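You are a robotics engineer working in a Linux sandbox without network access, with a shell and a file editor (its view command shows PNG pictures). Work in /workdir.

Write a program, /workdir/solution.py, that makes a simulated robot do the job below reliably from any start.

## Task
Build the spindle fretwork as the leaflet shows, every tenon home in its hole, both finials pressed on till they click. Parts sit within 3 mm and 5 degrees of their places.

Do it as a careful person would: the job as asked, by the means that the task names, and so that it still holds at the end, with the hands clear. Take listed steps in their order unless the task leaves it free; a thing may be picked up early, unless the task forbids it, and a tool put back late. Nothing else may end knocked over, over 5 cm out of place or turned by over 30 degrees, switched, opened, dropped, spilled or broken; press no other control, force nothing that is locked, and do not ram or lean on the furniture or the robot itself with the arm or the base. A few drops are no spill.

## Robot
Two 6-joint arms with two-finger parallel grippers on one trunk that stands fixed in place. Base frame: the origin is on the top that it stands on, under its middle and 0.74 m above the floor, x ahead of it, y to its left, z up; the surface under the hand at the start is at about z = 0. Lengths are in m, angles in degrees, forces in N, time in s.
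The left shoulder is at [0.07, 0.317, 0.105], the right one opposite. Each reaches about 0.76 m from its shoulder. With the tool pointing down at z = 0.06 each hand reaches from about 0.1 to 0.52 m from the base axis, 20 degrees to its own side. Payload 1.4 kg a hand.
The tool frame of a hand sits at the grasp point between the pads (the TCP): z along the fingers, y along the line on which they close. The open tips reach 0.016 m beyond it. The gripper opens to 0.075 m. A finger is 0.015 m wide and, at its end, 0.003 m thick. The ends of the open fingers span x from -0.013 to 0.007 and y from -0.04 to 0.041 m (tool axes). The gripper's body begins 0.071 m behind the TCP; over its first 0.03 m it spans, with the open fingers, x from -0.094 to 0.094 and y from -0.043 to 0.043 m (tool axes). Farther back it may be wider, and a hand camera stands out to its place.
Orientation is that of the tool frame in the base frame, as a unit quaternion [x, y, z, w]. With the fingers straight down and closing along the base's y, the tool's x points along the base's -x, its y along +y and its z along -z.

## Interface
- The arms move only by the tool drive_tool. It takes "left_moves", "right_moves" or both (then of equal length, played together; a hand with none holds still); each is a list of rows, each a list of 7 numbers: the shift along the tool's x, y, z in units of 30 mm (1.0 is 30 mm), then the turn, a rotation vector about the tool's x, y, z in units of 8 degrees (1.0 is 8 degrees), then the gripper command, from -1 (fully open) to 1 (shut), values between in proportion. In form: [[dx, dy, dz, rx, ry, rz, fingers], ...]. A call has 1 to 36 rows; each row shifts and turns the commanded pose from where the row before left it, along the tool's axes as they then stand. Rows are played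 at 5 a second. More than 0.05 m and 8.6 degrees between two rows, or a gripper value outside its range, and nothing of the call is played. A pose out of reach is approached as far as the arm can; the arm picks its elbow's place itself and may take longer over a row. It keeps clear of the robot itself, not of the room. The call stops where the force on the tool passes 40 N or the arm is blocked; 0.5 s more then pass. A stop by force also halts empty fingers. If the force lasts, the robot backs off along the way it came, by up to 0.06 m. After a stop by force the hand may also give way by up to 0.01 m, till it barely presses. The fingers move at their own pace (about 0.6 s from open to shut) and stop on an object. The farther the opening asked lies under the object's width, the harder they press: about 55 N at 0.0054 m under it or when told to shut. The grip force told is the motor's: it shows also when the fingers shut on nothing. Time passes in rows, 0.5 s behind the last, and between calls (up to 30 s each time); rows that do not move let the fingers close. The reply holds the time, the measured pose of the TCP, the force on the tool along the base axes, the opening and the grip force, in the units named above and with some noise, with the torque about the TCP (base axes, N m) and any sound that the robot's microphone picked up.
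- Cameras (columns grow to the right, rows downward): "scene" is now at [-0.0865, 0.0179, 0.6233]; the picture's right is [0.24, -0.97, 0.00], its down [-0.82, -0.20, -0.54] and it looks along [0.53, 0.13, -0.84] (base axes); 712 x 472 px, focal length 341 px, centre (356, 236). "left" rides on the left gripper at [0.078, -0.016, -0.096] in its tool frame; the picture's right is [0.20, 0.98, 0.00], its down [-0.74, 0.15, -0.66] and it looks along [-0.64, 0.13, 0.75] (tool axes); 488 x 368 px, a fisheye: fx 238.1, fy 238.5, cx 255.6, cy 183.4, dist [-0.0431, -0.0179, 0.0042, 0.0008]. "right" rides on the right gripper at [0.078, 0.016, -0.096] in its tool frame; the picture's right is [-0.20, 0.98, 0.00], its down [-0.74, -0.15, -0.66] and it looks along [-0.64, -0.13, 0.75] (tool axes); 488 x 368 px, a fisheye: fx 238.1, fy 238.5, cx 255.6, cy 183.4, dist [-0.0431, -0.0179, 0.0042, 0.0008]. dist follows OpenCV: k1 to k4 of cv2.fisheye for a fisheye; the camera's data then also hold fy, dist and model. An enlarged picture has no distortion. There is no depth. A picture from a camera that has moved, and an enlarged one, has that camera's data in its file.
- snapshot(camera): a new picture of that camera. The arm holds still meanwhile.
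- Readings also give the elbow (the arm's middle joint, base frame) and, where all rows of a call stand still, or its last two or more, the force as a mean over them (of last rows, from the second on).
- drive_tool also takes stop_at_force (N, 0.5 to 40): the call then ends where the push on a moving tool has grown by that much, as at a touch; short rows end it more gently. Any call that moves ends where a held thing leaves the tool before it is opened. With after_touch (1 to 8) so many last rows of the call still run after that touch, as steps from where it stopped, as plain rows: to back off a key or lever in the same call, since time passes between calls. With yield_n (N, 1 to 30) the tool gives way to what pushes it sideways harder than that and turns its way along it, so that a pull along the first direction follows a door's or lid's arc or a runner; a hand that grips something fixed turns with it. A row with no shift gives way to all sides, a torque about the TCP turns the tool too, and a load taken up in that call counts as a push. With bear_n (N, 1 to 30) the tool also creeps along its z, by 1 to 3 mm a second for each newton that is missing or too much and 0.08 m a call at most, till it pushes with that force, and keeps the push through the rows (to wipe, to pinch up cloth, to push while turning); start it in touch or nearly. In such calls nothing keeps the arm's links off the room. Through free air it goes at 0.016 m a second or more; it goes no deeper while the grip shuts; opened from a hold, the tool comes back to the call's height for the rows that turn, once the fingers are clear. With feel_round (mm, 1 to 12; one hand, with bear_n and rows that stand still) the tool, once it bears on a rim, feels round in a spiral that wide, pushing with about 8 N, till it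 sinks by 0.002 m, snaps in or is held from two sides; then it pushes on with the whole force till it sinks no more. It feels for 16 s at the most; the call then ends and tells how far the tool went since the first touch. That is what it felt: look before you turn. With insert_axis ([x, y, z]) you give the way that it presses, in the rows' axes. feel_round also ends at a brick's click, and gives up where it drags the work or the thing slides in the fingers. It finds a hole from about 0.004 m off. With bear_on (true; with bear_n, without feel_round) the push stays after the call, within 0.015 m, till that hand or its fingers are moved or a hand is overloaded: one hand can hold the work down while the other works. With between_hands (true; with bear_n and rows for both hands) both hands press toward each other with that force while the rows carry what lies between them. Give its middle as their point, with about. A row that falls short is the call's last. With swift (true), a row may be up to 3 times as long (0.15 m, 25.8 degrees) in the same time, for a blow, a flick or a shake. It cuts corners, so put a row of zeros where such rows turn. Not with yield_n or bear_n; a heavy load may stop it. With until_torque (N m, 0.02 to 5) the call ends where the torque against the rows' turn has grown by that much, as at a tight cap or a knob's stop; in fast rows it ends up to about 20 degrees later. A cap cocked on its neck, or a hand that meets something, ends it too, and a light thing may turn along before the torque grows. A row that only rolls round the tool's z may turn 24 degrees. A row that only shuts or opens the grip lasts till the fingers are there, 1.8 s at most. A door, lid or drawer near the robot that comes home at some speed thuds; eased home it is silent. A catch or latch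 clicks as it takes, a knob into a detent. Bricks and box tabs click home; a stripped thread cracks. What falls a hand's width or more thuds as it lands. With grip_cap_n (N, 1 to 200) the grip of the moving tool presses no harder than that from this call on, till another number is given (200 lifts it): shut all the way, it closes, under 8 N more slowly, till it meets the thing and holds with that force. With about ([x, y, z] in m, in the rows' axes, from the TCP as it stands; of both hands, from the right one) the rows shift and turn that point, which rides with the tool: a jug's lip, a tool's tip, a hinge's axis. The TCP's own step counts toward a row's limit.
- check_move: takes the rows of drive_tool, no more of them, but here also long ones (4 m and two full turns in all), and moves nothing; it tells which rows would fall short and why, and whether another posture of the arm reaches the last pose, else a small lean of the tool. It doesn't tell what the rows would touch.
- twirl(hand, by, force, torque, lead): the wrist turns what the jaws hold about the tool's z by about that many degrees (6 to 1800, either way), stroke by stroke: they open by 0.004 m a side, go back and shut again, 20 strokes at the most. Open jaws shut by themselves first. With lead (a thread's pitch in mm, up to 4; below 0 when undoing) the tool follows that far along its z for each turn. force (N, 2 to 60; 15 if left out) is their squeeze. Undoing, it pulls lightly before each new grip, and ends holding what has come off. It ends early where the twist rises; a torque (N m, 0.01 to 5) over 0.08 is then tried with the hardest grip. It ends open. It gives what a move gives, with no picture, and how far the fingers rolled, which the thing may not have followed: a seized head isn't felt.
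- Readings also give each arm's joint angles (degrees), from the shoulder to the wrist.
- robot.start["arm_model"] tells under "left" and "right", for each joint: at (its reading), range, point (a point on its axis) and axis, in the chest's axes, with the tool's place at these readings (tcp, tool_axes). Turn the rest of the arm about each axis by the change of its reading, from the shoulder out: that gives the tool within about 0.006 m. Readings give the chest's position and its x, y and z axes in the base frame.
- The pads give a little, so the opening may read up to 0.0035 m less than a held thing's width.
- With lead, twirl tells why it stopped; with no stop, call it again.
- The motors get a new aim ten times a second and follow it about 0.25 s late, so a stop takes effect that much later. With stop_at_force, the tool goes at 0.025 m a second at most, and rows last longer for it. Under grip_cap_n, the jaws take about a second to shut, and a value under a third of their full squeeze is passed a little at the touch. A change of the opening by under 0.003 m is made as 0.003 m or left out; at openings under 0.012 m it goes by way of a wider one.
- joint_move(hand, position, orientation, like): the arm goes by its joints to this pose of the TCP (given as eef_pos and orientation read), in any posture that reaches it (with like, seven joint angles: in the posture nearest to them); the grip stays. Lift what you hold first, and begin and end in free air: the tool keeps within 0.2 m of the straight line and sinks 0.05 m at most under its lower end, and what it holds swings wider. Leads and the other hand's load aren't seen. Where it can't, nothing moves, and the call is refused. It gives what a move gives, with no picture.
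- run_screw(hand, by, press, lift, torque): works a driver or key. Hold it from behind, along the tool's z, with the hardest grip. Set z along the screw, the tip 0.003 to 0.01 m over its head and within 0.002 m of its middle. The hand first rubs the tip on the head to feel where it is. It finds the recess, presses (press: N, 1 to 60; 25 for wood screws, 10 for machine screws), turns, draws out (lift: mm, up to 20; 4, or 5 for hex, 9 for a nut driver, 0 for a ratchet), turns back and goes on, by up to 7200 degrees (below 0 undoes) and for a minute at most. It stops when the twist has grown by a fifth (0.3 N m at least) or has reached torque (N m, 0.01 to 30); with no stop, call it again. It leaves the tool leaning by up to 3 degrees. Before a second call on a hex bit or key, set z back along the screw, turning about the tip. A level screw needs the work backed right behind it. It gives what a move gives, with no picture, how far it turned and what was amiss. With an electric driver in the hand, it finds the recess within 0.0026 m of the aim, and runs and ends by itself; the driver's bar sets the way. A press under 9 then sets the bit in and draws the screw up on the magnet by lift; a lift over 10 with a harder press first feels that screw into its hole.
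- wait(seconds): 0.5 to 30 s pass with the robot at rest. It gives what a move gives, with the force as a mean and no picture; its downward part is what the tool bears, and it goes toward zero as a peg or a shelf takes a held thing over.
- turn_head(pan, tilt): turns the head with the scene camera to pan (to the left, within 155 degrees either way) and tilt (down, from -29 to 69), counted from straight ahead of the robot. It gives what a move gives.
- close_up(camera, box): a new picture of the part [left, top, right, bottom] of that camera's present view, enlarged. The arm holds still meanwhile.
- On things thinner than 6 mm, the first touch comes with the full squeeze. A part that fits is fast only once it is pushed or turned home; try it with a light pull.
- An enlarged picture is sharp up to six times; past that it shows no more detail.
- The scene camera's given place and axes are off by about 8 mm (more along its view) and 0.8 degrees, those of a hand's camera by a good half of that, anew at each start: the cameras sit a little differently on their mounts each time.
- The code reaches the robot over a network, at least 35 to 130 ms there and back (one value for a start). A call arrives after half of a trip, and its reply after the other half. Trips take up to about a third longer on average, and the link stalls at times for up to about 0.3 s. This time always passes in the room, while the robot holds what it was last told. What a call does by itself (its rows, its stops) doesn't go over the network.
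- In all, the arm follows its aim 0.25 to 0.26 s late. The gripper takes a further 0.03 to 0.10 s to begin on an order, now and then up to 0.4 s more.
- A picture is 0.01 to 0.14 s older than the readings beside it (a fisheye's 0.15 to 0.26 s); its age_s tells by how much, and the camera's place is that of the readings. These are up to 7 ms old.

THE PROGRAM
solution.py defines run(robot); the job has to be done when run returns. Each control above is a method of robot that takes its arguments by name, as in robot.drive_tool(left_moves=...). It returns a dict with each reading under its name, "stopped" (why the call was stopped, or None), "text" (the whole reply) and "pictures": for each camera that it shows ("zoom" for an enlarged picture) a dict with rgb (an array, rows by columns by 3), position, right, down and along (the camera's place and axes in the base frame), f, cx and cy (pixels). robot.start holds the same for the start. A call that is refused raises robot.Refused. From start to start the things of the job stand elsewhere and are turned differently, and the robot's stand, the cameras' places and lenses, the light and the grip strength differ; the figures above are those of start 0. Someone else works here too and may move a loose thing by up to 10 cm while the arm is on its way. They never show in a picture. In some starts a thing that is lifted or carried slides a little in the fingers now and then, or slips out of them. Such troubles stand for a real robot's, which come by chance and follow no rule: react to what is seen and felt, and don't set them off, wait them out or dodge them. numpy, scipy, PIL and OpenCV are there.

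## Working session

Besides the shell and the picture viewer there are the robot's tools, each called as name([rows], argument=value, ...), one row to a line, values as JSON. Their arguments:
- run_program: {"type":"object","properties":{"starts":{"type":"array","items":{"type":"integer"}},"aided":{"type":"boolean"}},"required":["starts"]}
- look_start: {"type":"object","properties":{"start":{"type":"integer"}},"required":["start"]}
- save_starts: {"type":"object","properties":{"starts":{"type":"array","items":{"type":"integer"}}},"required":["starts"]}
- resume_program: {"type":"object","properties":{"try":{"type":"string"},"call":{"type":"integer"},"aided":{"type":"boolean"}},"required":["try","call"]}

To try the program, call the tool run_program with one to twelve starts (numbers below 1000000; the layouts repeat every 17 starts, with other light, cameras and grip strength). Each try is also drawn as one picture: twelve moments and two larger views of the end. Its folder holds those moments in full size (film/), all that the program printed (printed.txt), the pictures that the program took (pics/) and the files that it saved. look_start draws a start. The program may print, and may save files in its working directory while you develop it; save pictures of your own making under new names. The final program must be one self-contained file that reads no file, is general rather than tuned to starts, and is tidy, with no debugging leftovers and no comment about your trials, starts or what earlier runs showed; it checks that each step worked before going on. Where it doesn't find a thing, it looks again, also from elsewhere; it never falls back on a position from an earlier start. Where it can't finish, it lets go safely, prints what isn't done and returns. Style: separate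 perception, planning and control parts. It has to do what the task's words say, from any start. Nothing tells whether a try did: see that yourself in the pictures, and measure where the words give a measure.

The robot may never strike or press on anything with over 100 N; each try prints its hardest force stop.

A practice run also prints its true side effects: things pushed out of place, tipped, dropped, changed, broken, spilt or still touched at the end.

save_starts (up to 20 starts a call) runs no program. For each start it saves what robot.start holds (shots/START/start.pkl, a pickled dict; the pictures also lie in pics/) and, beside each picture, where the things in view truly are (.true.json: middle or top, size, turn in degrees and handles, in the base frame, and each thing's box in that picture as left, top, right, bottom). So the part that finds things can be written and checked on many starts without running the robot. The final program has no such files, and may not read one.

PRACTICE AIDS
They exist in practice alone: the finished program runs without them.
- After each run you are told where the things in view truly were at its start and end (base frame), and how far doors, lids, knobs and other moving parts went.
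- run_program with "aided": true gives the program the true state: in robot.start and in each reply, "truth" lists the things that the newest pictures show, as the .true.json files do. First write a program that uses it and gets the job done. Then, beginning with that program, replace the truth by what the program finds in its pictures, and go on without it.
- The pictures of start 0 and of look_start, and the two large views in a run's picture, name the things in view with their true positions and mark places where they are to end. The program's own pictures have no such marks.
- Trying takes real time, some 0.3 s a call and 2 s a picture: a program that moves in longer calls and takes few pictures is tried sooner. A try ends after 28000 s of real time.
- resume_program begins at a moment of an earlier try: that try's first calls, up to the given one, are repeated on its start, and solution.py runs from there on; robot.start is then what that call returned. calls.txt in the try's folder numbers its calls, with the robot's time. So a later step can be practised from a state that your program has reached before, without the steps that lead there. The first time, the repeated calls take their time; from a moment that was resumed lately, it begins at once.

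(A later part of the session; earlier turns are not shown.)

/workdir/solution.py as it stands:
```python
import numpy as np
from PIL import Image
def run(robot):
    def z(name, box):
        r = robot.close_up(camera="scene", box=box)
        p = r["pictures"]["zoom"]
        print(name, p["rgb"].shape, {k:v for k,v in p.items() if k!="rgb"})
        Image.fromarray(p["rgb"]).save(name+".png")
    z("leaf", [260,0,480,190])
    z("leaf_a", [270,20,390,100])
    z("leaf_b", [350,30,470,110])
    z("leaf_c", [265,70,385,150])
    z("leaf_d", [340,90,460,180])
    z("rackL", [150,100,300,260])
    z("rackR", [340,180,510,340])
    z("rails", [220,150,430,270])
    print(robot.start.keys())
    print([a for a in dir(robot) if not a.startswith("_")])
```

View /workdir/pics/l.png

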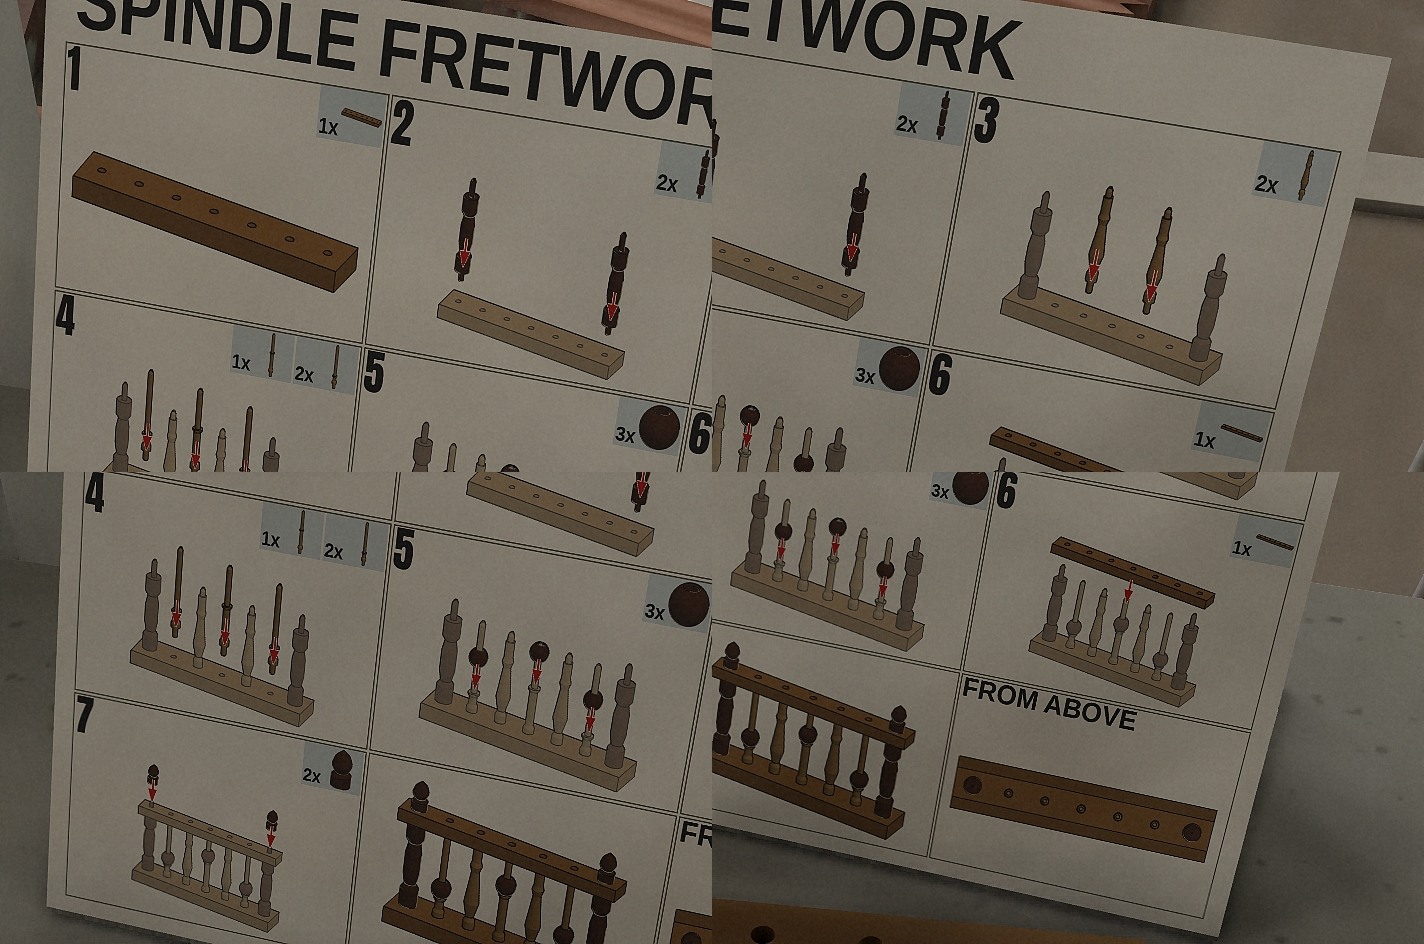

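View /workdir/pics/m.png

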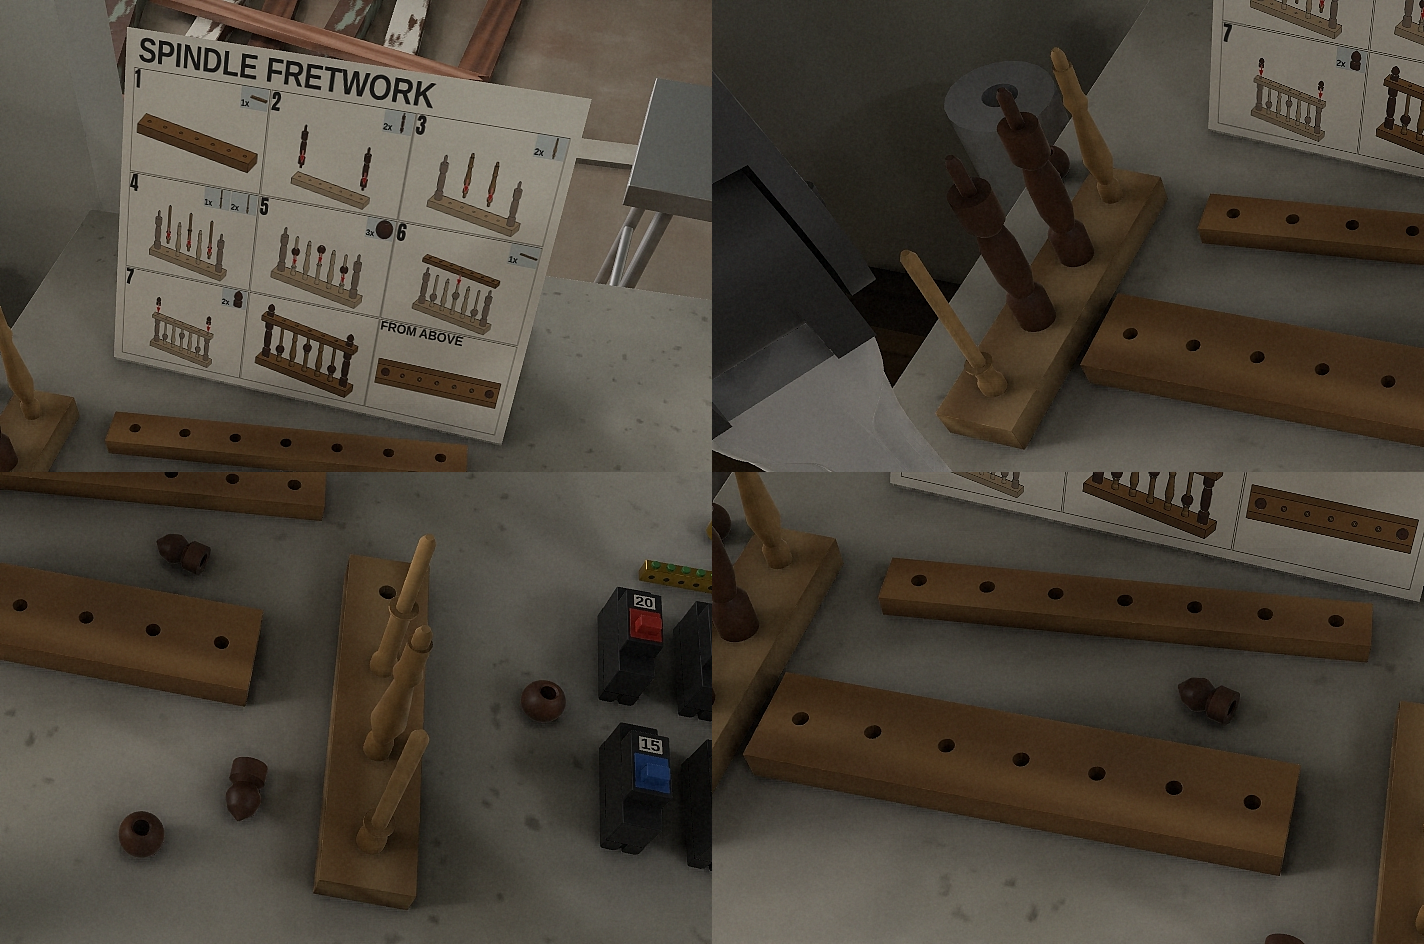

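View /workdir/pics/all0.png

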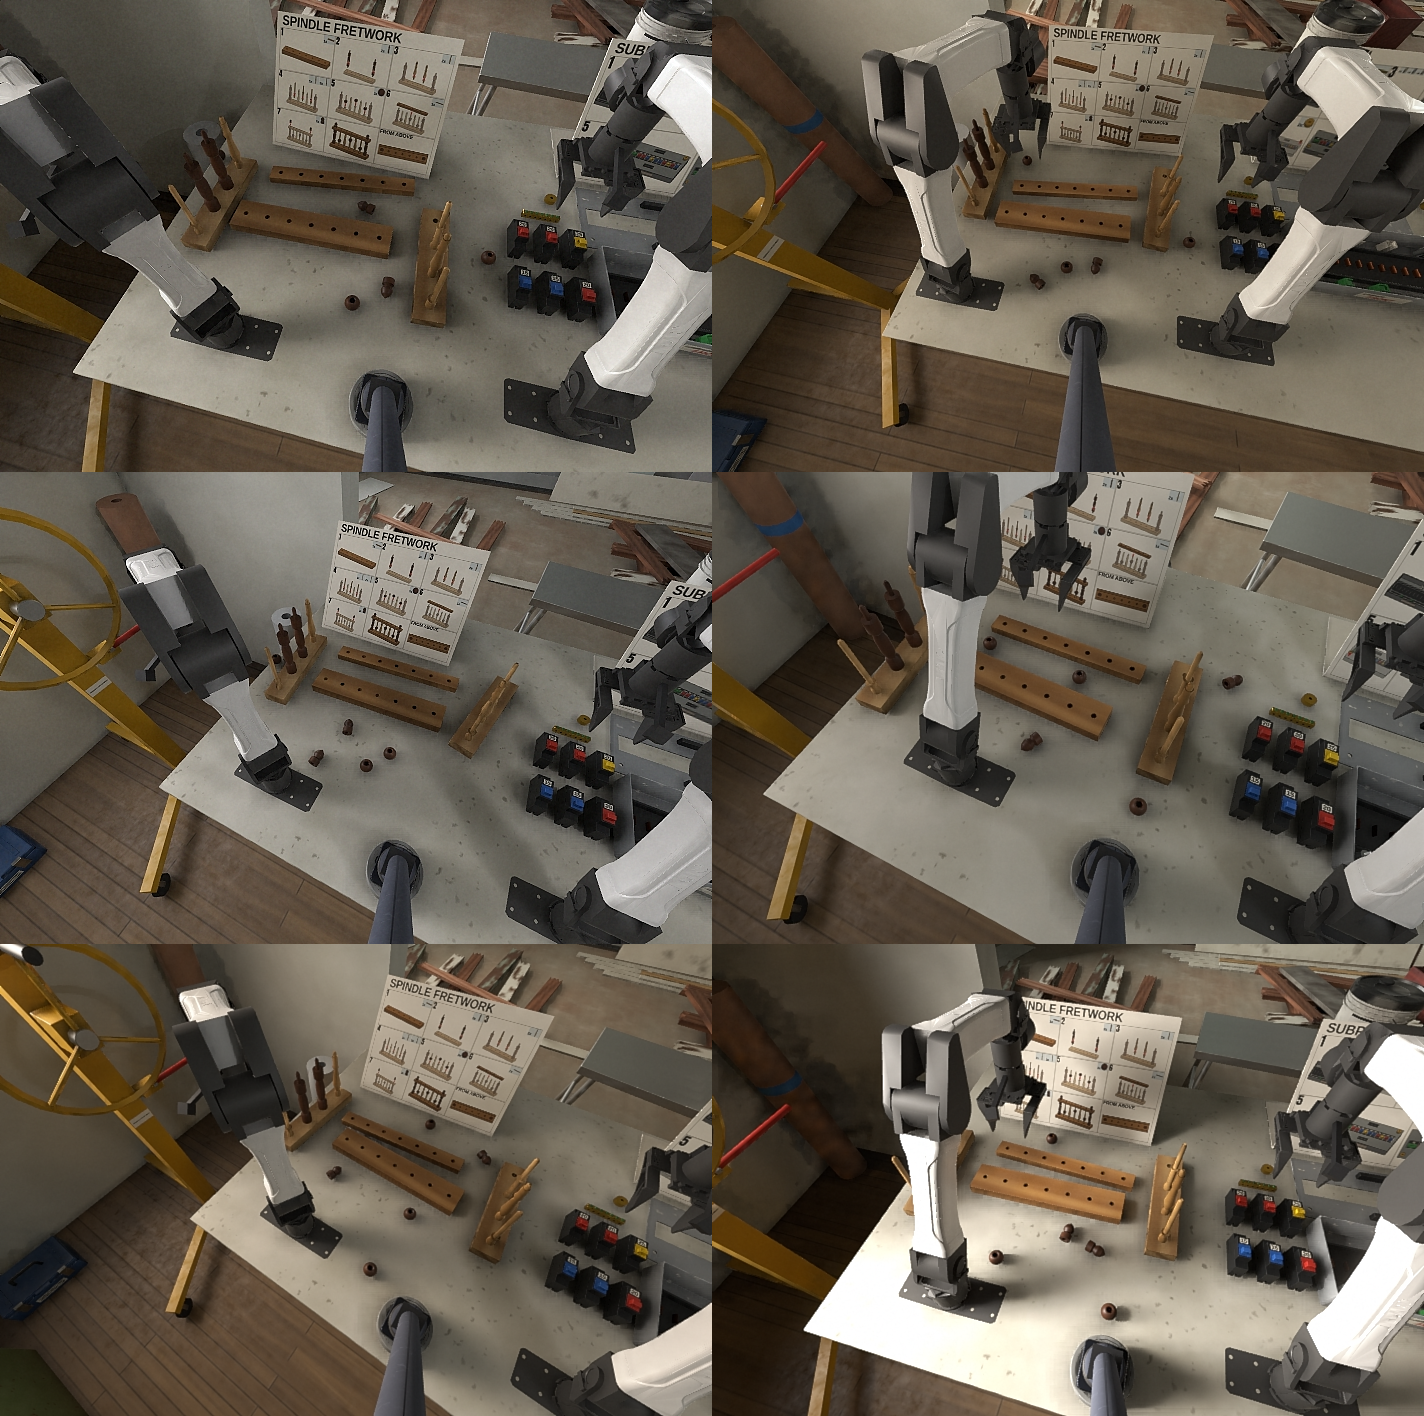

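View /workdir/pics/all1.png

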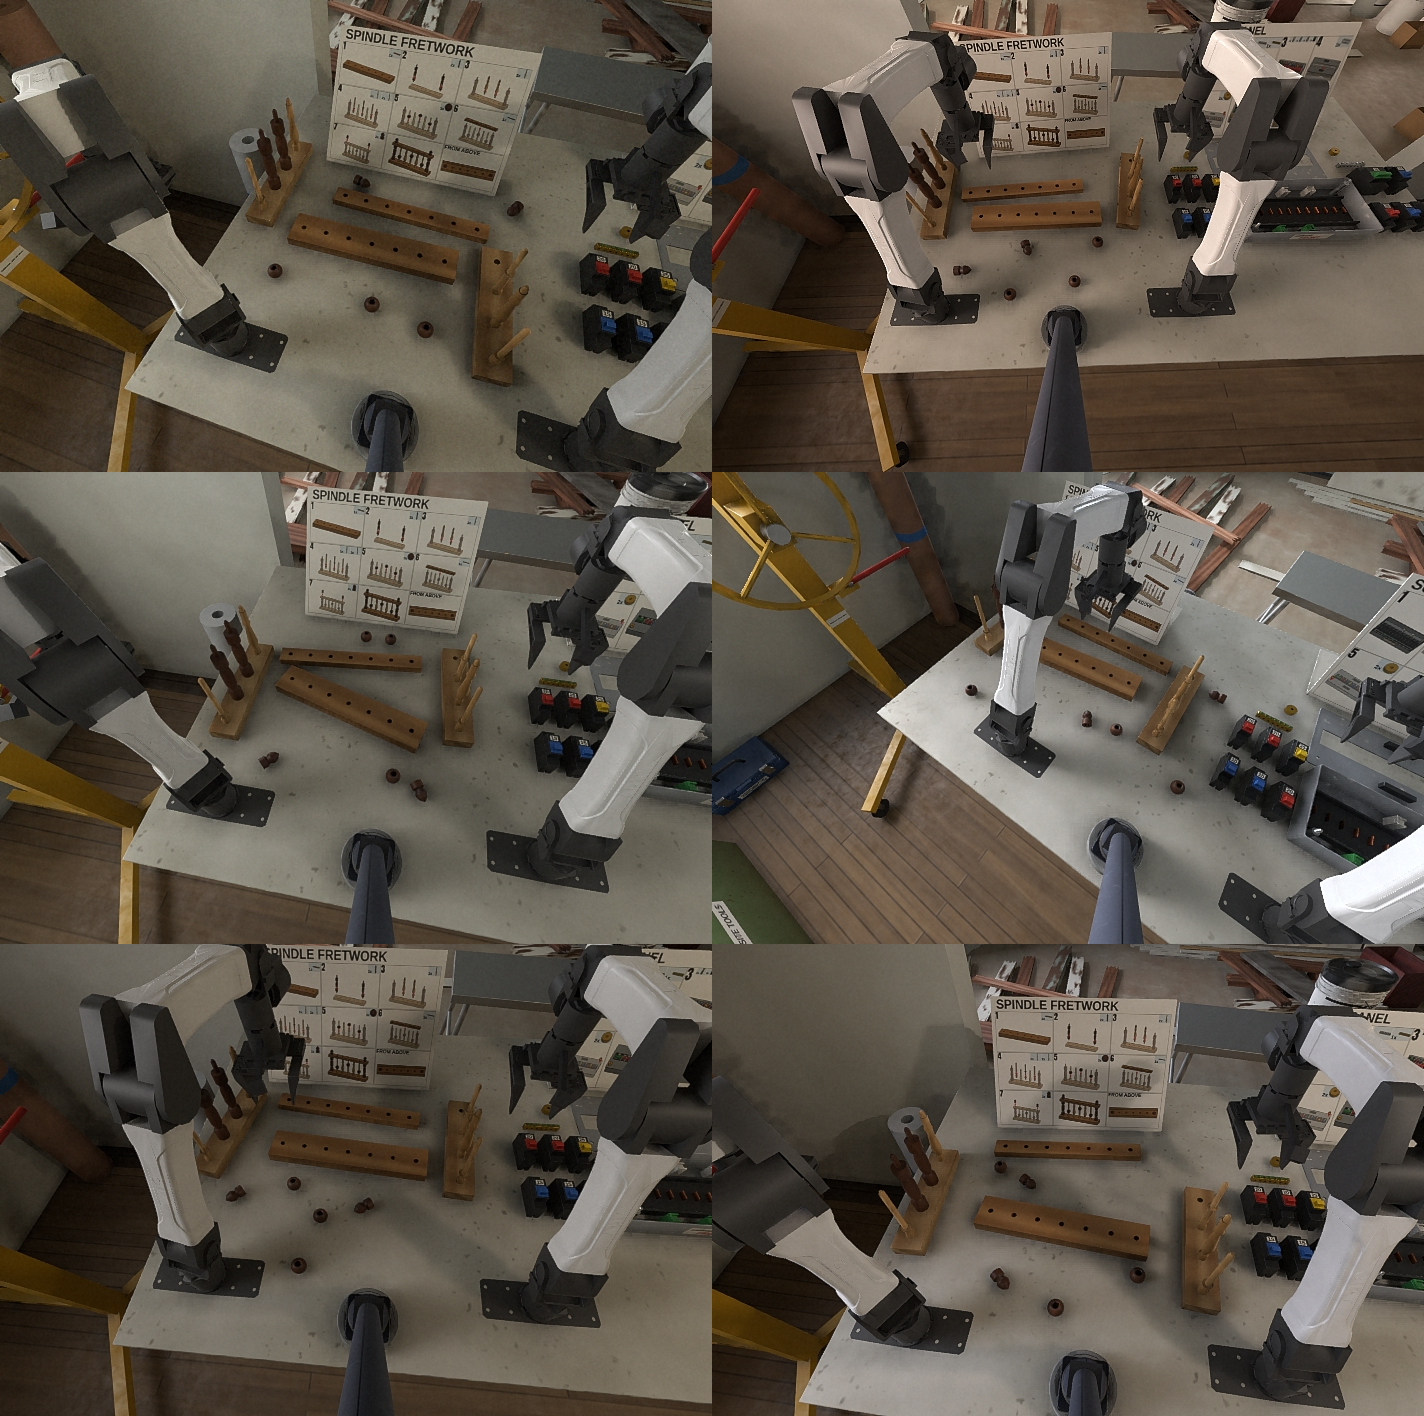

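View /workdir/pics/all2.png

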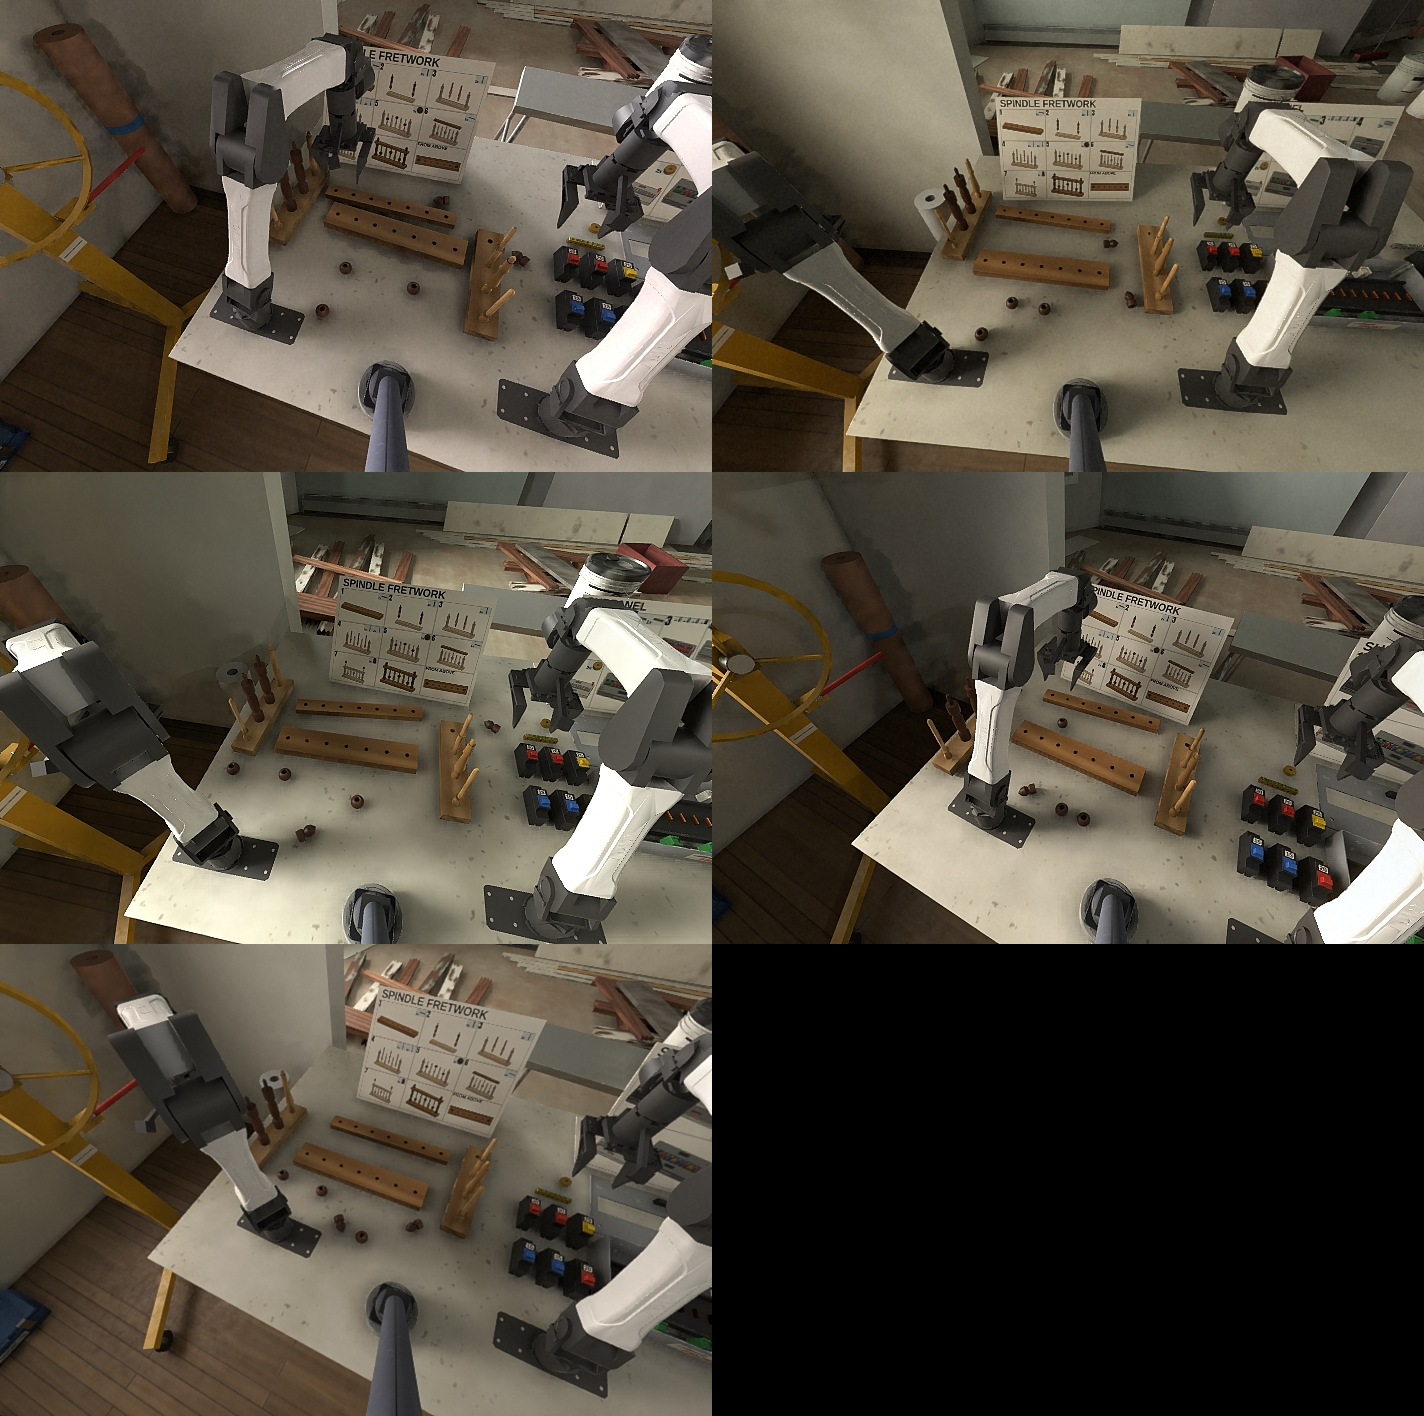

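```bash
cd /workdir; python3 - <<'E'
import json,pickle,numpy as np
for i in range(17):
    th={}
    for c in ['scene','left','right']:
        for t in json.load(open(f'shots/{i}/pics/000_{c}.true.json'))['things']:
            th[(t['name'],tuple(t['centre']))]=t
    d=pickle.load(open(f'shots/{i}/start.pkl','rb'))
    print('==',i,'L',d['left_eef_pos'],'R',d['right_eef_pos'],d['head pan, tilt'],d['pictures']['scene']['position'],d['pictures']['scene']['f'],d['pictures']['left']['f'])
    s=[]
    for k in sorted(th):
        t=th[k]
        nm={'wide bottom rail':'BOT','narrow top rail':'TOP','dark end post':'post','low collar dowel':'low','high collar dowel':'high','turned spindle':'spin','drilled ball':'ball','acorn finial':'fin'}.get(t['name'])
        if nm is None: continue
        s.append(f"{nm}({t['centre'][0]*1000:.0f},{t['centre'][1]*1000:.0f}"+(f" y{t['yaw']:.0f}" if nm in('BOT','TOP','fin') else '')+(f" t{t['tilt']}" if t['tilt'] not in (0,) and nm!='fin' or (nm=='fin' and t['tilt']!=90) else '')+")")
    print(' '.join(s))
E
```

```text
== 0 L [0.159, 0.5383, 0.1386] R [0.3987, -0.2982, 0.1308] [13.7, 57.0] [-0.0865  0.0179  0.6233] 341.0 238.1
fin(207,26 y179) fin(397,111 y74) post(305,436) post(371,435) ball(162,85) ball(324,-166) ball(473,510) high(318,-51) low(186,-58) low(240,437) TOP(465,184 y-84) spin(252,-55) spin(437,434) BOT(311,213 y-89)
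== 1 L [0.3874, 0.2199, 0.1321] R [0.399, -0.2979, 0.1306] [10.9, 61.4] [-0.0911  0.0133  0.6178] 266.6 238.1
fin(111,128 y60) fin(171,-5 y173) post(350,337) post(416,340) ball(156,64) ball(280,-228) ball(472,246) high(411,-155) low(279,-145) low(284,335) TOP(391,86 y-83) spin(345,-150) spin(482,342) BOT(282,98 y-87)
== 2 L [0.1586, 0.5389, 0.1315] R [0.3987, -0.2983, 0.1307] [25.8, 53.7] [-0.0883  0.0347  0.6279] 295.3 238.1
fin(143,244 y-4) fin(249,218 y18) post(335,436) post(401,441) ball(171,133) ball(223,97) ball(364,512) high(462,-87) low(269,432) low(334,-55) TOP(485,183 y-86) spin(398,-71) spin(467,445) BOT(359,188 y-87)
== 3 L [0.3991, 0.2978, 0.1182] R [0.3986, -0.2978, 0.1308] [24.1, 57.8] [-0.0919  0.0305  0.6222] 369.4 238.1
fin(153,204 y153) fin(453,-110 y-42) post(190,525) post(256,528) ball(124,-14) ball(328,182) ball(330,394) high(347,-16) low(124,521) low(215,-20) TOP(390,240 y-90) spin(281,-18) spin(322,531) BOT(254,268 y-92)
== 4 L [0.1594, 0.5384, 0.1326] R [0.399, -0.2979, 0.1308] [32.7, 57.8] [-0.0971  0.0403  0.6223] 293.6 238.1
fin(220,313 y-13) fin(467,8 y-124) post(312,473) post(377,467) ball(58,108) ball(217,99) ball(497,180) high(378,-72) low(246,-78) low(246,479) TOP(400,225 y93) spin(312,-75) spin(443,461) BOT(311,192 y-92)
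== 5 L [0.3994, 0.2975, 0.1143] R [0.3987, -0.2976, 0.1306] [14.6, 52.8] [-0.082   0.0203  0.6291] 324.8 238.1
fin(209,51 y-111) fin(236,117 y-7) post(289,454) post(355,457) ball(97,5) ball(143,242) ball(487,228) high(392,-74) low(223,450) low(260,-74) TOP(411,176 y85) spin(326,-74) spin(421,461) BOT(320,190 y-90)
== 6 L [0.1575, 0.5376, 0.1262] R [0.399, -0.2979, 0.1307] [16.5, 54.8] [-0.0849  0.0222  0.6264] 353.5 238.1
fin(490,180 y-100) fin(509,-168 y149) post(406,367) post(472,369) ball(175,-31) ball(193,74) ball(205,278) high(284,-143) low(152,-150) low(340,366) TOP(429,56 y-92) spin(218,-147) spin(538,370) BOT(318,110 y-89)
== 7 L [0.3877, 0.2196, 0.1315] R [0.3985, -0.2977, 0.1309] [-2.4, 61.1] [-0.0886 -0.003   0.6162] 267.6 238.1
fin(152,247 y-87) fin(206,92 y-161) post(344,344) post(410,346) ball(87,126) ball(114,-28) ball(220,-92) high(424,-205) low(278,342) low(293,-183) TOP(399,111 y-86) spin(359,-194) spin(476,349) BOT(305,68 y-89)
== 8 L [0.1578, 0.5347, 0.1356] R [0.399, -0.2977, 0.1306] [10.3, 57.2] [-0.0857  0.0135  0.6232] 322.9 238.1
fin(140,-75 y-149) fin(155,231 y-42) post(284,346) post(350,346) ball(162,-20) ball(532,93) ball(533,29) high(418,-138) low(218,345) low(287,-144) TOP(448,119 y-84) spin(353,-141) spin(416,347) BOT(309,97 y-107)
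== 9 L [0.3975, 0.298, 0.1238] R [0.3997, -0.2981, 0.1308] [34.4, 58.9] [-0.0995  0.0414  0.6209] 290.5 238.1
fin(211,195 y33) fin(452,-40 y93) post(322,548) post(388,544) ball(107,478) ball(178,-53) ball(222,121) high(390,40) low(257,553) low(258,40) TOP(460,270 y-88) spin(324,40) spin(454,539) BOT(334,309 y-83)
== 10 L [0.3881, 0.2197, 0.1365] R [0.3984, -0.2984, 0.1311] [4.5, 58.0] [-0.0858  0.0058  0.6221] 337.6 238.1
fin(219,25 y124) fin(225,295 y134) post(368,355) post(432,342) ball(87,134) ball(192,108) ball(262,175) high(420,-185) low(289,-173) low(303,368) TOP(481,81 y-97) spin(354,-179) spin(497,329) BOT(346,67 y-95)
== 11 L [0.1593, 0.5385, 0.1318] R [0.3991, -0.2975, 0.1309] [7.0, 52.4] [-0.0795  0.0099  0.6297] 350.2 238.1
fin(153,165 y-132) fin(383,159 y-125) post(283,364) post(349,367) ball(118,59) ball(196,-82) ball(419,233) high(308,-205) low(177,-194) low(217,360) TOP(494,86 y-85) spin(242,-200) spin(415,370) BOT(280,71 y-95)
== 12 L [0.3888, 0.2193, 0.1315] R [0.399, -0.2976, 0.1306] [18.3, 56.1] [-0.087   0.0241  0.6246] 301.4 238.1
fin(374,-226 y55) fin(493,-22 y108) post(337,341) post(403,336) ball(109,167) ball(219,-6) ball(221,154) high(322,-154) low(190,-154) low(272,346) TOP(436,106 y-90) spin(256,-154) spin(469,331) BOT(349,72 y-93)
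== 13 L [0.189, 0.6196, 0.1164] R [0.3978, -0.2981, 0.131] [4.8, 50.7] [-0.0773  0.0069  0.6321] 274.3 238.1
fin(241,-109 y15) fin(407,-68 y-78) post(421,357) post(487,354) ball(128,226) ball(198,94) ball(207,173) high(374,-176) low(242,-175) low(355,361) TOP(490,108 y-96) spin(308,-176) spin(553,350) BOT(309,116 y-93)
== 14 L [0.1585, 0.5342, 0.1284] R [0.3982, -0.2979, 0.1311] [10.0, 48.6] [-0.0761  0.0148  0.6352] 299.1 238.1
fin(123,151 y-48) fin(482,-256 y54) post(379,354) post(444,350) ball(206,61) ball(232,363) ball(240,238) high(368,-149) low(236,-150) low(313,359) TOP(472,103 y-84) spin(302,-150) spin(510,346) BOT(337,111 y-89)
== 15 L [0.3986, 0.2975, 0.1315] R [0.3986, -0.2979, 0.1307] [25.8, 47.6] [-0.0822  0.0376  0.6364] 288.6 238.1
fin(141,254 y134) fin(414,464 y149) post(195,472) post(261,471) ball(136,159) ball(137,106) ball(361,270) high(360,-62) low(129,473) low(228,-66) TOP(455,195 y95) spin(294,-64) spin(327,470) BOT(281,192 y-91)
== 16 L [0.1588, 0.5386, 0.1312] R [0.3992, -0.2978, 0.1305] [24.5, 58.4] [-0.0927  0.0306  0.6215] 277.4 238.1
fin(126,170 y-141) fin(191,13 y139) post(253,461) post(319,457) ball(117,112) ball(187,252) ball(187,365) high(378,-79) low(187,464) low(246,-75) TOP(417,160 y92) spin(312,-77) spin(384,454) BOT(270,187 y-89)
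```

```bash
mkdir -p /workdir/src /workdir/exp; cd /workdir; python3 - <<'E'
import pickle,numpy as np
np.set_printoptions(precision=4,suppress=True,linewidth=150)
for i in [0,1,5,13,16]:
    d=pickle.load(open(f'shots/{i}/start.pkl','rb'))
    print(i,d['chest position'])
    for s in ['left','right']:
        m=d['arm_model'][s]
        P=np.array(m['point']);A=np.array(m['axis']);T=np.array(m['tool_axes']);tcp=np.array(m['tcp'])
        print(s,m['at'],P[0],np.linalg.norm(P[3]-P[1]),np.linalg.norm(P[4]-P[3]),T@(P[6]-tcp),T@(P[5]-tcp),T@(P[4]-tcp))
        p=d['pictures'][s]
        from scipy.spatial.transform import Rotation as R
        Rt=R.from_quat(d[s+'_orientation']).as_matrix()
        print('   cam',Rt.T@(p['position']-d[s+'_eef_pos']),Rt.T@p['along'],p['f'],p['cx'],p['cy'], np.array(d[s+'_eef_pos'])-tcp)
E
```

```text
0 [-0.0, 0.0001, 0.105]
left [-58.98, 1.06, 0.0, 100.43, 78.25, 90.2, -58.82] [ 0.06    0.3    -0.0409] 0.26404524233547555 0.25224989593654945 [-0.044  0.    -0.131] [-0.0644  0.0339 -0.1664] [-0.0437  0.0001 -0.2403]
   cam [ 0.0781 -0.0155 -0.0964] [-0.6425  0.1307  0.755 ] 238.1 255.6 183.4 [ 0.0002 -0.0001  0.1049]
right [0.19, 24.93, 0.0, 72.76, 82.2, 89.85, 0.34] [ 0.06   -0.3    -0.0409] 0.26400797336444215 0.2522184965461494 [-0.044   0.0001 -0.131 ] [-0.0834  0.0003 -0.1663] [-0.044   0.0003 -0.2403]
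   cam [ 0.0772  0.0164 -0.0968] [-0.6434 -0.1357  0.7534] 238.1 255.6 183.4 [0.0001 0.     0.1051]
1 [0.0, 0.0, 0.1051]
left [12.1, 24.57, 0.0, 73.02, 82.58, 89.8, 11.95] [ 0.06    0.3    -0.0409] 0.26398920432472234 0.2522383991385927 [-0.044   0.0001 -0.131 ] [-0.0826 -0.0081 -0.1663] [-0.0439 -0.0002 -0.2403]
   cam [ 0.0788 -0.0169 -0.0961] [-0.6427  0.1346  0.7542] 238.1 255.6 183.4 [0.0001 0.     0.105 ]
right [0.25, 24.92, 0.0, 72.76, 82.1, 89.83, 0.38] [ 0.06   -0.3    -0.0409] 0.2640566984569791 0.2522196265162567 [-0.044 -0.    -0.131] [-0.0835  0.0002 -0.1663] [-0.0439  0.0002 -0.2403]
   cam [ 0.0795  0.016  -0.0972] [-0.6427 -0.1346  0.7542] 238.1 255.6 183.4 [ 0.     -0.0002  0.1049]
5 [0.0, -0.0, 0.1048]
left [0.27, 24.64, 0.0, 76.86, 78.17, 89.76, 0.33] [ 0.06    0.3    -0.0409] 0.26404973016460365 0.2521977398788498 [-0.0439 -0.     -0.131 ] [-0.0835 -0.0002 -0.1663] [-0.044  -0.0004 -0.2403]
   cam [ 0.0782 -0.0158 -0.0963] [-0.6421  0.1312  0.7552] 238.1 255.6 183.4 [-0.0001  0.0001  0.1049]
right [0.26, 24.93, 0.0, 72.76, 82.16, 89.83, 0.33] [ 0.06   -0.3    -0.0409] 0.2640081438137847 0.2522196265162567 [-0.0441 -0.0001 -0.131 ] [-0.0836  0.0002 -0.1663] [-0.044   0.0002 -0.2403]
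   cam [ 0.0771  0.0168 -0.0973] [-0.6409 -0.1344  0.7556] 238.1 255.6 183.4 [0.     0.0001 0.1049]
13 [-0.0002, 0.0001, 0.105]
left [-61.43, 20.32, 0.0, 82.56, 77.25, 90.33, -61.55] [ 0.06    0.3    -0.0409] 0.2640160033028301 0.2522814896103161 [-0.044  -0.     -0.1311] [-0.0628  0.0347 -0.1664] [-0.0438  0.0002 -0.2404]
   cam [ 0.0776 -0.016  -0.0961] [-0.6427  0.1338  0.7544] 238.1 255.6 183.4 [ 0.0001 -0.0001  0.105 ]
right [0.23, 24.89, 0.0, 72.78, 82.38, 89.8, -0.21] [ 0.06   -0.3    -0.0409] 0.26401443142373865 0.25222981584261606 [-0.044  -0.0001 -0.131 ] [-0.0835 -0.0002 -0.1663] [-0.044   0.0002 -0.2403]
   cam [ 0.0771  0.0157 -0.097 ] [-0.6432 -0.1336  0.754 ] 238.1 255.6 183.4 [0.0001 0.0001 0.105 ]
16 [-0.0001, -0.0001, 0.105]
left [-58.98, 1.18, 0.0, 102.03, 76.68, 90.25, -58.75] [ 0.06    0.3    -0.0409] 0.2640566795216512 0.25220025773182714 [-0.044  -0.0001 -0.131 ] [-0.0645  0.0337 -0.1663] [-0.0437  0.0001 -0.2403]
   cam [ 0.0788 -0.0158 -0.0961] [-0.645   0.1326  0.7526] 238.1 255.6 183.4 [0.0001 0.     0.105 ]
right [0.21, 24.8, 0.0, 72.94, 81.9, 89.81, 0.43] [ 0.06   -0.3    -0.0409] 0.2640279151907995 0.2522867019880358 [-0.044   0.     -0.1309] [-0.0835  0.0003 -0.1663] [-0.044   0.0003 -0.2402]
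   cam [ 0.0784  0.0174 -0.0971] [-0.6426 -0.1337  0.7544] 238.1 255.6 183.4 [0.0001 0.0001 0.1049]
```

```bash
cd /workdir; cat > exp/base.py <<'E'
import numpy as np, pickle, time
from scipy.spatial.transform import Rotation
from PIL import Image
np.set_printoptions(precision=4,suppress=True,linewidth=170)
SIDE={'left':1.0,'right':-1.0}
UP=np.array([0,0,1.0])
LO=np.radians([-148,-88,2,-88,-88,-118]); HI=np.radians([148,118,175,88,88,118])
def rot(axis,a):
    return Rotation.from_rotvec(np.asarray(axis,float)*a).as_matrix()
def rx(a): c,s=np.cos(a),np.sin(a); return np.array([[1,0,0],[0,c,-s],[0,s,c]])
def ry(a): c,s=np.cos(a),np.sin(a); return np.array([[c,0,s],[0,1,0],[-s,0,c]])
def rz(a): c,s=np.cos(a),np.sin(a); return np.array([[c,-s,0],[s,c,0],[0,0,1]])
def joints(side,read):
    q=np.radians(read); s=SIDE[side]
    return np.array([-s*q[0],q[1],q[3],q[4],-s*(q[5]-np.pi/2),-s*q[6]])
def reading(side,c):
    s=SIDE[side]
    return list(np.degrees([-s*c[0],c[1],0,c[2],c[3],np.pi/2-s*c[4],-s*c[5]]))
def chain(side,c):
    R=rz(c[0]); p=np.array([0.06,0.3*SIDE[side],0.105])+R@[0.02,0,0]; pts=[p]
    R=R@ry(c[1]); p=p+R@[0,0,0.264]; pts.append(p)
    R=R@ry(c[2]); p=p+R@[-0.06,0,0.245]; pts.append(p)
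    R=R@ry(c[3]); p=p+R@[0,0,0.074]; pts.append(p)
    R=R@rx(c[4])@rz(c[5]); p=p+R@[0.044,0,0.1663]
    return p,R,pts
def fk(side,c): return chain(side,c)[:2]
def ik(side,p,R):
    w=p-R@[0.044,0,0.1663]-[0.06,0.3*SIDE[side],0.105]
    yaw=np.arctan2(w[1],w[0]); L=rz(-yaw)@R; z=L[:,2]
    w5=-np.arcsin(np.clip(z[1],-1,1)); phi=np.arctan2(z[0],z[2])
    if phi<-np.pi/2: phi+=2*np.pi
    M=rx(-w5)@ry(-phi)@L; roll=np.arctan2(M[1,0],M[0,0])
    a=np.hypot(w[0],w[1])-0.02-0.074*np.sin(phi); b=w[2]-0.074*np.cos(phi)
    l1,l2=0.264,np.hypot(0.06,0.245); D=(a*a+b*b-l1*l1-l2*l2)/(2*l1*l2)
    if abs(D)>1: return None
    e=np.arccos(D); q2=np.arctan2(a,b)-np.arctan2(l2*np.sin(e),l1+l2*np.cos(e)); q3=e+np.arctan2(0.06,0.245)
    return np.array([yaw,q2,q3,phi-q2-q3,w5,roll])
def margin(c):
    return -99 if c is None else np.degrees(min((c-LO).min(),(HI-c).min()))
def orient(az,tilt,roll=0):
    return rz(np.radians(az))@ry(np.radians(180-tilt))@rz(np.radians(roll))
def rv(R): return Rotation.from_matrix(R).as_rotvec()
class Arm:
    def __init__(s,robot,side,last=None):
        s.robot=robot; s.side=side; s.take(last or robot.start); s.cp,s.cR=s.p.copy(),s.R.copy(); s.grip=-1.0
    def take(s,r):
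        s.r=r; s.p=np.array(r[s.side+'_eef_pos']); s.R=Rotation.from_quat(r[s.side+'_orientation']).as_matrix()
        s.c=joints(s.side,r[s.side+'_joint angles']); s.F=np.array(r[s.side+'_ft_force']); s.gap=r[s.side+'_finger_gap']
    def rows(s,poses):
        out=[]
        for p,R in poses:
            out.append([float(v) for v in list(s.cR.T@(p-s.cp)/0.03)+list(np.degrees(rv(s.cR.T@R))/8)+[s.grip]]); s.cp,s.cR=p,R
        return out
    def play(s,poses,**k):
        rows=s.rows(poses)
        for i in range(0,len(rows),36):
            r=s.robot.drive_tool(**{s.side+'_moves':rows[i:i+36]},**k); s.take(r)
            if r['stopped']: print('STOP',r['stopped']); break
        return r
    def line(s,p,R=None,step=0.02,hold=1,**k):
        R=s.cR if R is None else R; p=np.array(p,float); w=rv(s.cR.T@R)
        n=max(1,int(np.ceil(max(np.linalg.norm(p-s.cp)/step,np.degrees(np.linalg.norm(w))/6))))
        return s.play([(s.cp+(p-s.cp)*t,s.cR@rot(w,t)) for t in np.arange(1,n+1)/n]+[(p,R)]*hold,**k)
    def jmove(s,p,R,hold=1):
        a=ik(s.side,s.cp,s.cR); b=ik(s.side,np.array(p,float),R); assert margin(b)>0,(p,b)
        for n in range(1,200):
            P=[fk(s.side,a+(b-a)*t) for t in np.arange(n+1)/n]
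            if all(np.linalg.norm(u[0]-v[0])<0.03 and np.degrees(np.linalg.norm(rv(u[1].T@v[1])))<7 for u,v in zip(P,P[1:])): break
        return s.play(P[1:]+[P[-1]]*hold)
    def err(s):
        return 'dp %s dR %s F %s'%(np.round((s.p-s.cp)*1000,1),np.round(np.degrees(rv(s.R@s.cR.T)),2),s.F)
LOG=[]
def keep(name,r,cam='zoom'):
    d={k:v for k,v in r.items() if k not in('pictures','text')}; d['pic']=r['pictures'][cam]
    pickle.dump(d,open(name+'.pkl','wb')); Image.fromarray(d['pic']['rgb']).save(name+'.png')
def project(pic,P):
    d=np.atleast_2d(P)-pic['position']; x,y,z=d@pic['right'],d@pic['down'],d@pic['along']
    if pic.get('model')=='fisheye':
        r=np.hypot(x,y); t=np.arctan2(r,z); k=pic['dist']; td=t*(1+k[0]*t**2+k[1]*t**4+k[2]*t**6+k[3]*t**8)
        return np.c_[pic['cx']+pic['f']*td*x/r,pic['cy']+pic['fy']*td*y/r]
    return np.c_[pic['cx']+pic['f']*x/z,pic['cy']+pic['f']*y/z]
E
cat > exp/mk.sh <<'E'
#!/bin/bash
cat /workdir/exp/base.py /workdir/exp/$1.py > /workdir/solution.py
E
chmod +x exp/mk.sh
cd exp; python3 - <<'E'
from base import *
for i in [0,1,13]:
    d=pickle.load(open(f'../shots/{i}/start.pkl','rb'))
    for s in SIDE:
        c=joints(s,d['arm_model'][s]['at']); p,R=fk(s,c)
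        print(p-d[s+'_eef_pos'],np.degrees(rv(R.T@Rotation.from_quat(d[s+'_orientation']).as_matrix())),np.degrees(ik(s,p,R)-c))
# reach
for tilt in [0,15,30,45,60,75,90]:
    print('tilt',tilt)
    for z in [0.36,0.3,0.25,0.2,0.15,0.1,0.015]:
        print('  z %.3f'%z,' '.join('%4.0f'%max(margin(ik('left',np.array([0.06+r,0.3,z]),orient(0,tilt))),-99) for r in np.arange(0.1,0.71,0.05)))
E
cat > e1.py <<'E'
def run(robot):
    L=Arm(robot,'left'); Rr=Arm(robot,'right')
    r=L.line(L.cp,hold=2); print(r['text']); print(list(r['pictures']), L.err())
    for i in range(2): r=L.line(L.cp,hold=2); print(L.err(), r['clock'])
    r=L.jmove([0.2,0.55,0.30],orient(60,45),hold=2); print(L.err(),r['clock'],r['text'])
    for i in range(3): r=L.line(L.cp,hold=2); print('still',L.err(),r['clock'])
    r=L.jmove([0.36,0.2,0.30],orient(-18,45),hold=2); print(L.err(),r['clock'])
    r=L.jmove([0.33,0.2,0.15],orient(-18,45),hold=2); print(L.err(),r['clock'])
    for i in range(3): r=L.line(L.cp,hold=2); print('still',L.err(),r['clock'])
    r=robot.wait(seconds=10); L.take(r); print('wait',L.err())
    for ax in range(3):
      for sg in (1,-1):
        for i in range(6):
            p0=L.p.copy(); d=np.zeros(3); d[ax]=sg*0.0015
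            r=L.line(L.cp+d,hold=1); print('step',d*1000,'moved',np.round((L.p-p0)*1000,1),L.err())
    keep('L0',robot.snapshot(camera='left'),'left')
    keep('S0',robot.snapshot(camera='scene'),'scene')
    keep('L1',robot.close_up(camera='left',box=[130,0,380,190]))
    keep('L2',robot.close_up(camera='left',box=[0,0,488,368]))
    keep('L3',robot.close_up(camera='left',box=[200,20,282,82]))
    keep('S1',robot.close_up(camera='scene',box=[150,40,420,250]))
    print(robot.check_move(left_moves=[[0,0,1,0,0,0,-1]]*3)['text'])
E
./mk.sh e1
```

```text
[-0.0002  0.0001  0.0001] [-0.0178 -0.0368 -0.0688] [ 0. -0.  0.  0.  0.  0.]
[-0.0001  0.     -0.0001] [-0.0787 -0.0051 -0.0352] [ 0.  0. -0.  0.  0.  0.]
[-0.0001  0.     -0.    ] [0.0689 0.0213 0.0796] [ 0. -0.  0. -0. -0. -0.]
[-0.      0.0002  0.0001] [-0.058 -0.01  -0.015] [ 0.  0.  0. -0.  0.  0.]
[-0.0001  0.      0.    ] [ 0.0433 -0.0083 -0.0057] [ 0.  0.  0. -0. -0.  0.]
[-0.0001 -0.0001 -0.    ] [-0.0294  0.0645 -0.0184] [-0. -0.  0.  0.  0. -0.]
tilt 0
  z 0.360  -55  -99  -99  -99  -99  -99  -99  -99  -99  -99  -99  -99  -99
  z 0.300  -33  -31  -32  -41  -99  -99  -99  -99  -99  -99  -99  -99  -99
  z 0.250  -21  -18  -17  -19  -25  -99  -99  -99  -99  -99  -99  -99  -99
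  z 0.200  -10   -7   -5   -5   -8  -16  -99  -99  -99  -99  -99  -99  -99
  z 0.150   -0    4    7    7    5   -1  -14  -99  -99  -99  -99  -99  -99
  z 0.100   11   16   18   18   16   12    3  -99  -99  -99  -99  -99  -99
  z 0.015   26   34   39   37   34   30   22   10  -99  -99  -99  -99  -99
tilt 15
  z 0.360  -43  -42  -99  -99  -99  -99  -99  -99  -99  -99  -99  -99  -99
  z 0.300  -24  -20  -17  -18  -23  -99  -99  -99  -99  -99  -99  -99  -99
  z 0.250  -13   -8   -4   -3   -4   -9  -99  -99  -99  -99  -99  -99  -99
  z 0.200   -3    3    7    9    9    7    1  -99  -99  -99  -99  -99  -99
  z 0.150    6   13   18   20   21   20   15    6  -99  -99  -99  -99  -99
  z 0.100   15   23   29   32   33   31   27   20  -99  -99  -99  -99  -99
  z 0.015   18   24   32   42   52   50   45   39   29  -99  -99  -99  -99
tilt 30
  z 0.360  -28  -23  -20  -20  -99  -99  -99  -99  -99  -99  -99  -99  -99
  z 0.300  -13   -7   -2    1    2    0  -99  -99  -99  -99  -99  -99  -99
  z 0.250   -4    3    9   13   15   15   13    2  -99  -99  -99  -99  -99
  z 0.200    4   12   19   24   27   28   26   22    8  -99  -99  -99  -99
  z 0.150   11   21   29   35   38   39   38   35   28  -99  -99  -99  -99
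  z 0.100   18   30   38   44   49   51   50   46   41   29  -99  -99  -99
  z 0.015   13   14   20   28   37   48   60   64   58   50  -99  -99  -99
tilt 45
  z 0.360  -13   -6    0    4    7    7   -3  -99  -99  -99  -99  -99  -99
  z 0.300   -1    6   13   19   23   25   25   21  -99  -99  -99  -99  -99
  z 0.250    6   15   23   29   34   37   38   36   32  -99  -99  -99  -99
  z 0.200   12   22   31   39   44   48   49   49   45   38  -99  -99  -99
  z 0.150   16   27   39   42   48   55   61   60   57   52   36  -99  -99
  z 0.100    8   21   27   31   37   45   55   67   68   63   53  -99  -99
  z 0.015  -11    6    8   13   22   32   43   55   69   80   68   37  -99
tilt 60
  z 0.360  -92   11   19   25   30   34   35   34   28  -99  -99  -99  -99
  z 0.300  -80   20   29   37   43   47   50   51   49   44  -99  -99  -99
  z 0.250  -71   26   35   44   53   58   62   63   62   58   43  -99  -99
  z 0.200  -62   18   28   40   44   50   58   67   73   70   62   28  -99
  z 0.150  -62   10   22   29   33   39   47   57   69   82   73   50  -99
  z 0.100  -62    0   16   17   22   29   38   49   61   75   82   61  -99
  z 0.015  -62  -24   -4   -1    7   17   28   40   53   67   74   66   42
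tilt 75
  z 0.360  -93   28   37   45   53   58   62   64   64   58   32  -99  -99
  z 0.300  -81   20   28   37   47   58   63   71   79   77   62   33  -99
  z 0.250  -71   11   20   31   41   45   51   59   70   82   76   55  -99
  z 0.200  -62    1   13   27   29   34   40   49   60   72   80   68   40
  z 0.150  -62  -10    4   15   17   23   31   41   52   65   70   76   53
  z 0.100  -62  -24   -6    3    7   14   24   35   46   54   60   67   61
  z 0.015  -62  -65  -52  -16   -5    6   17   24   30   37   44   53   56
tilt 90
  z 0.360  -91  -84   25   33   43   54   61   68   77   83   69   48  -99
  z 0.300  -99  -96   15   26   37   40   46   54   63   69   72   67   40
  z 0.250  -99  -99    6   20   25   29   35   44   54   58   61   66   56
  z 0.200  -99  -99   -4   12   14   19   26   35   45   47   51   56   64
  z 0.150  -99  -99  -18    1    3    9   19   29   32   35   40   47   55
  z 0.100  -99  -99  -42  -10   -7    3   12   15   19   24   31   38   47
  z 0.015  -99  -99  -99  -99  -69  -38  -22  -10   -1    8   17   26   36
```

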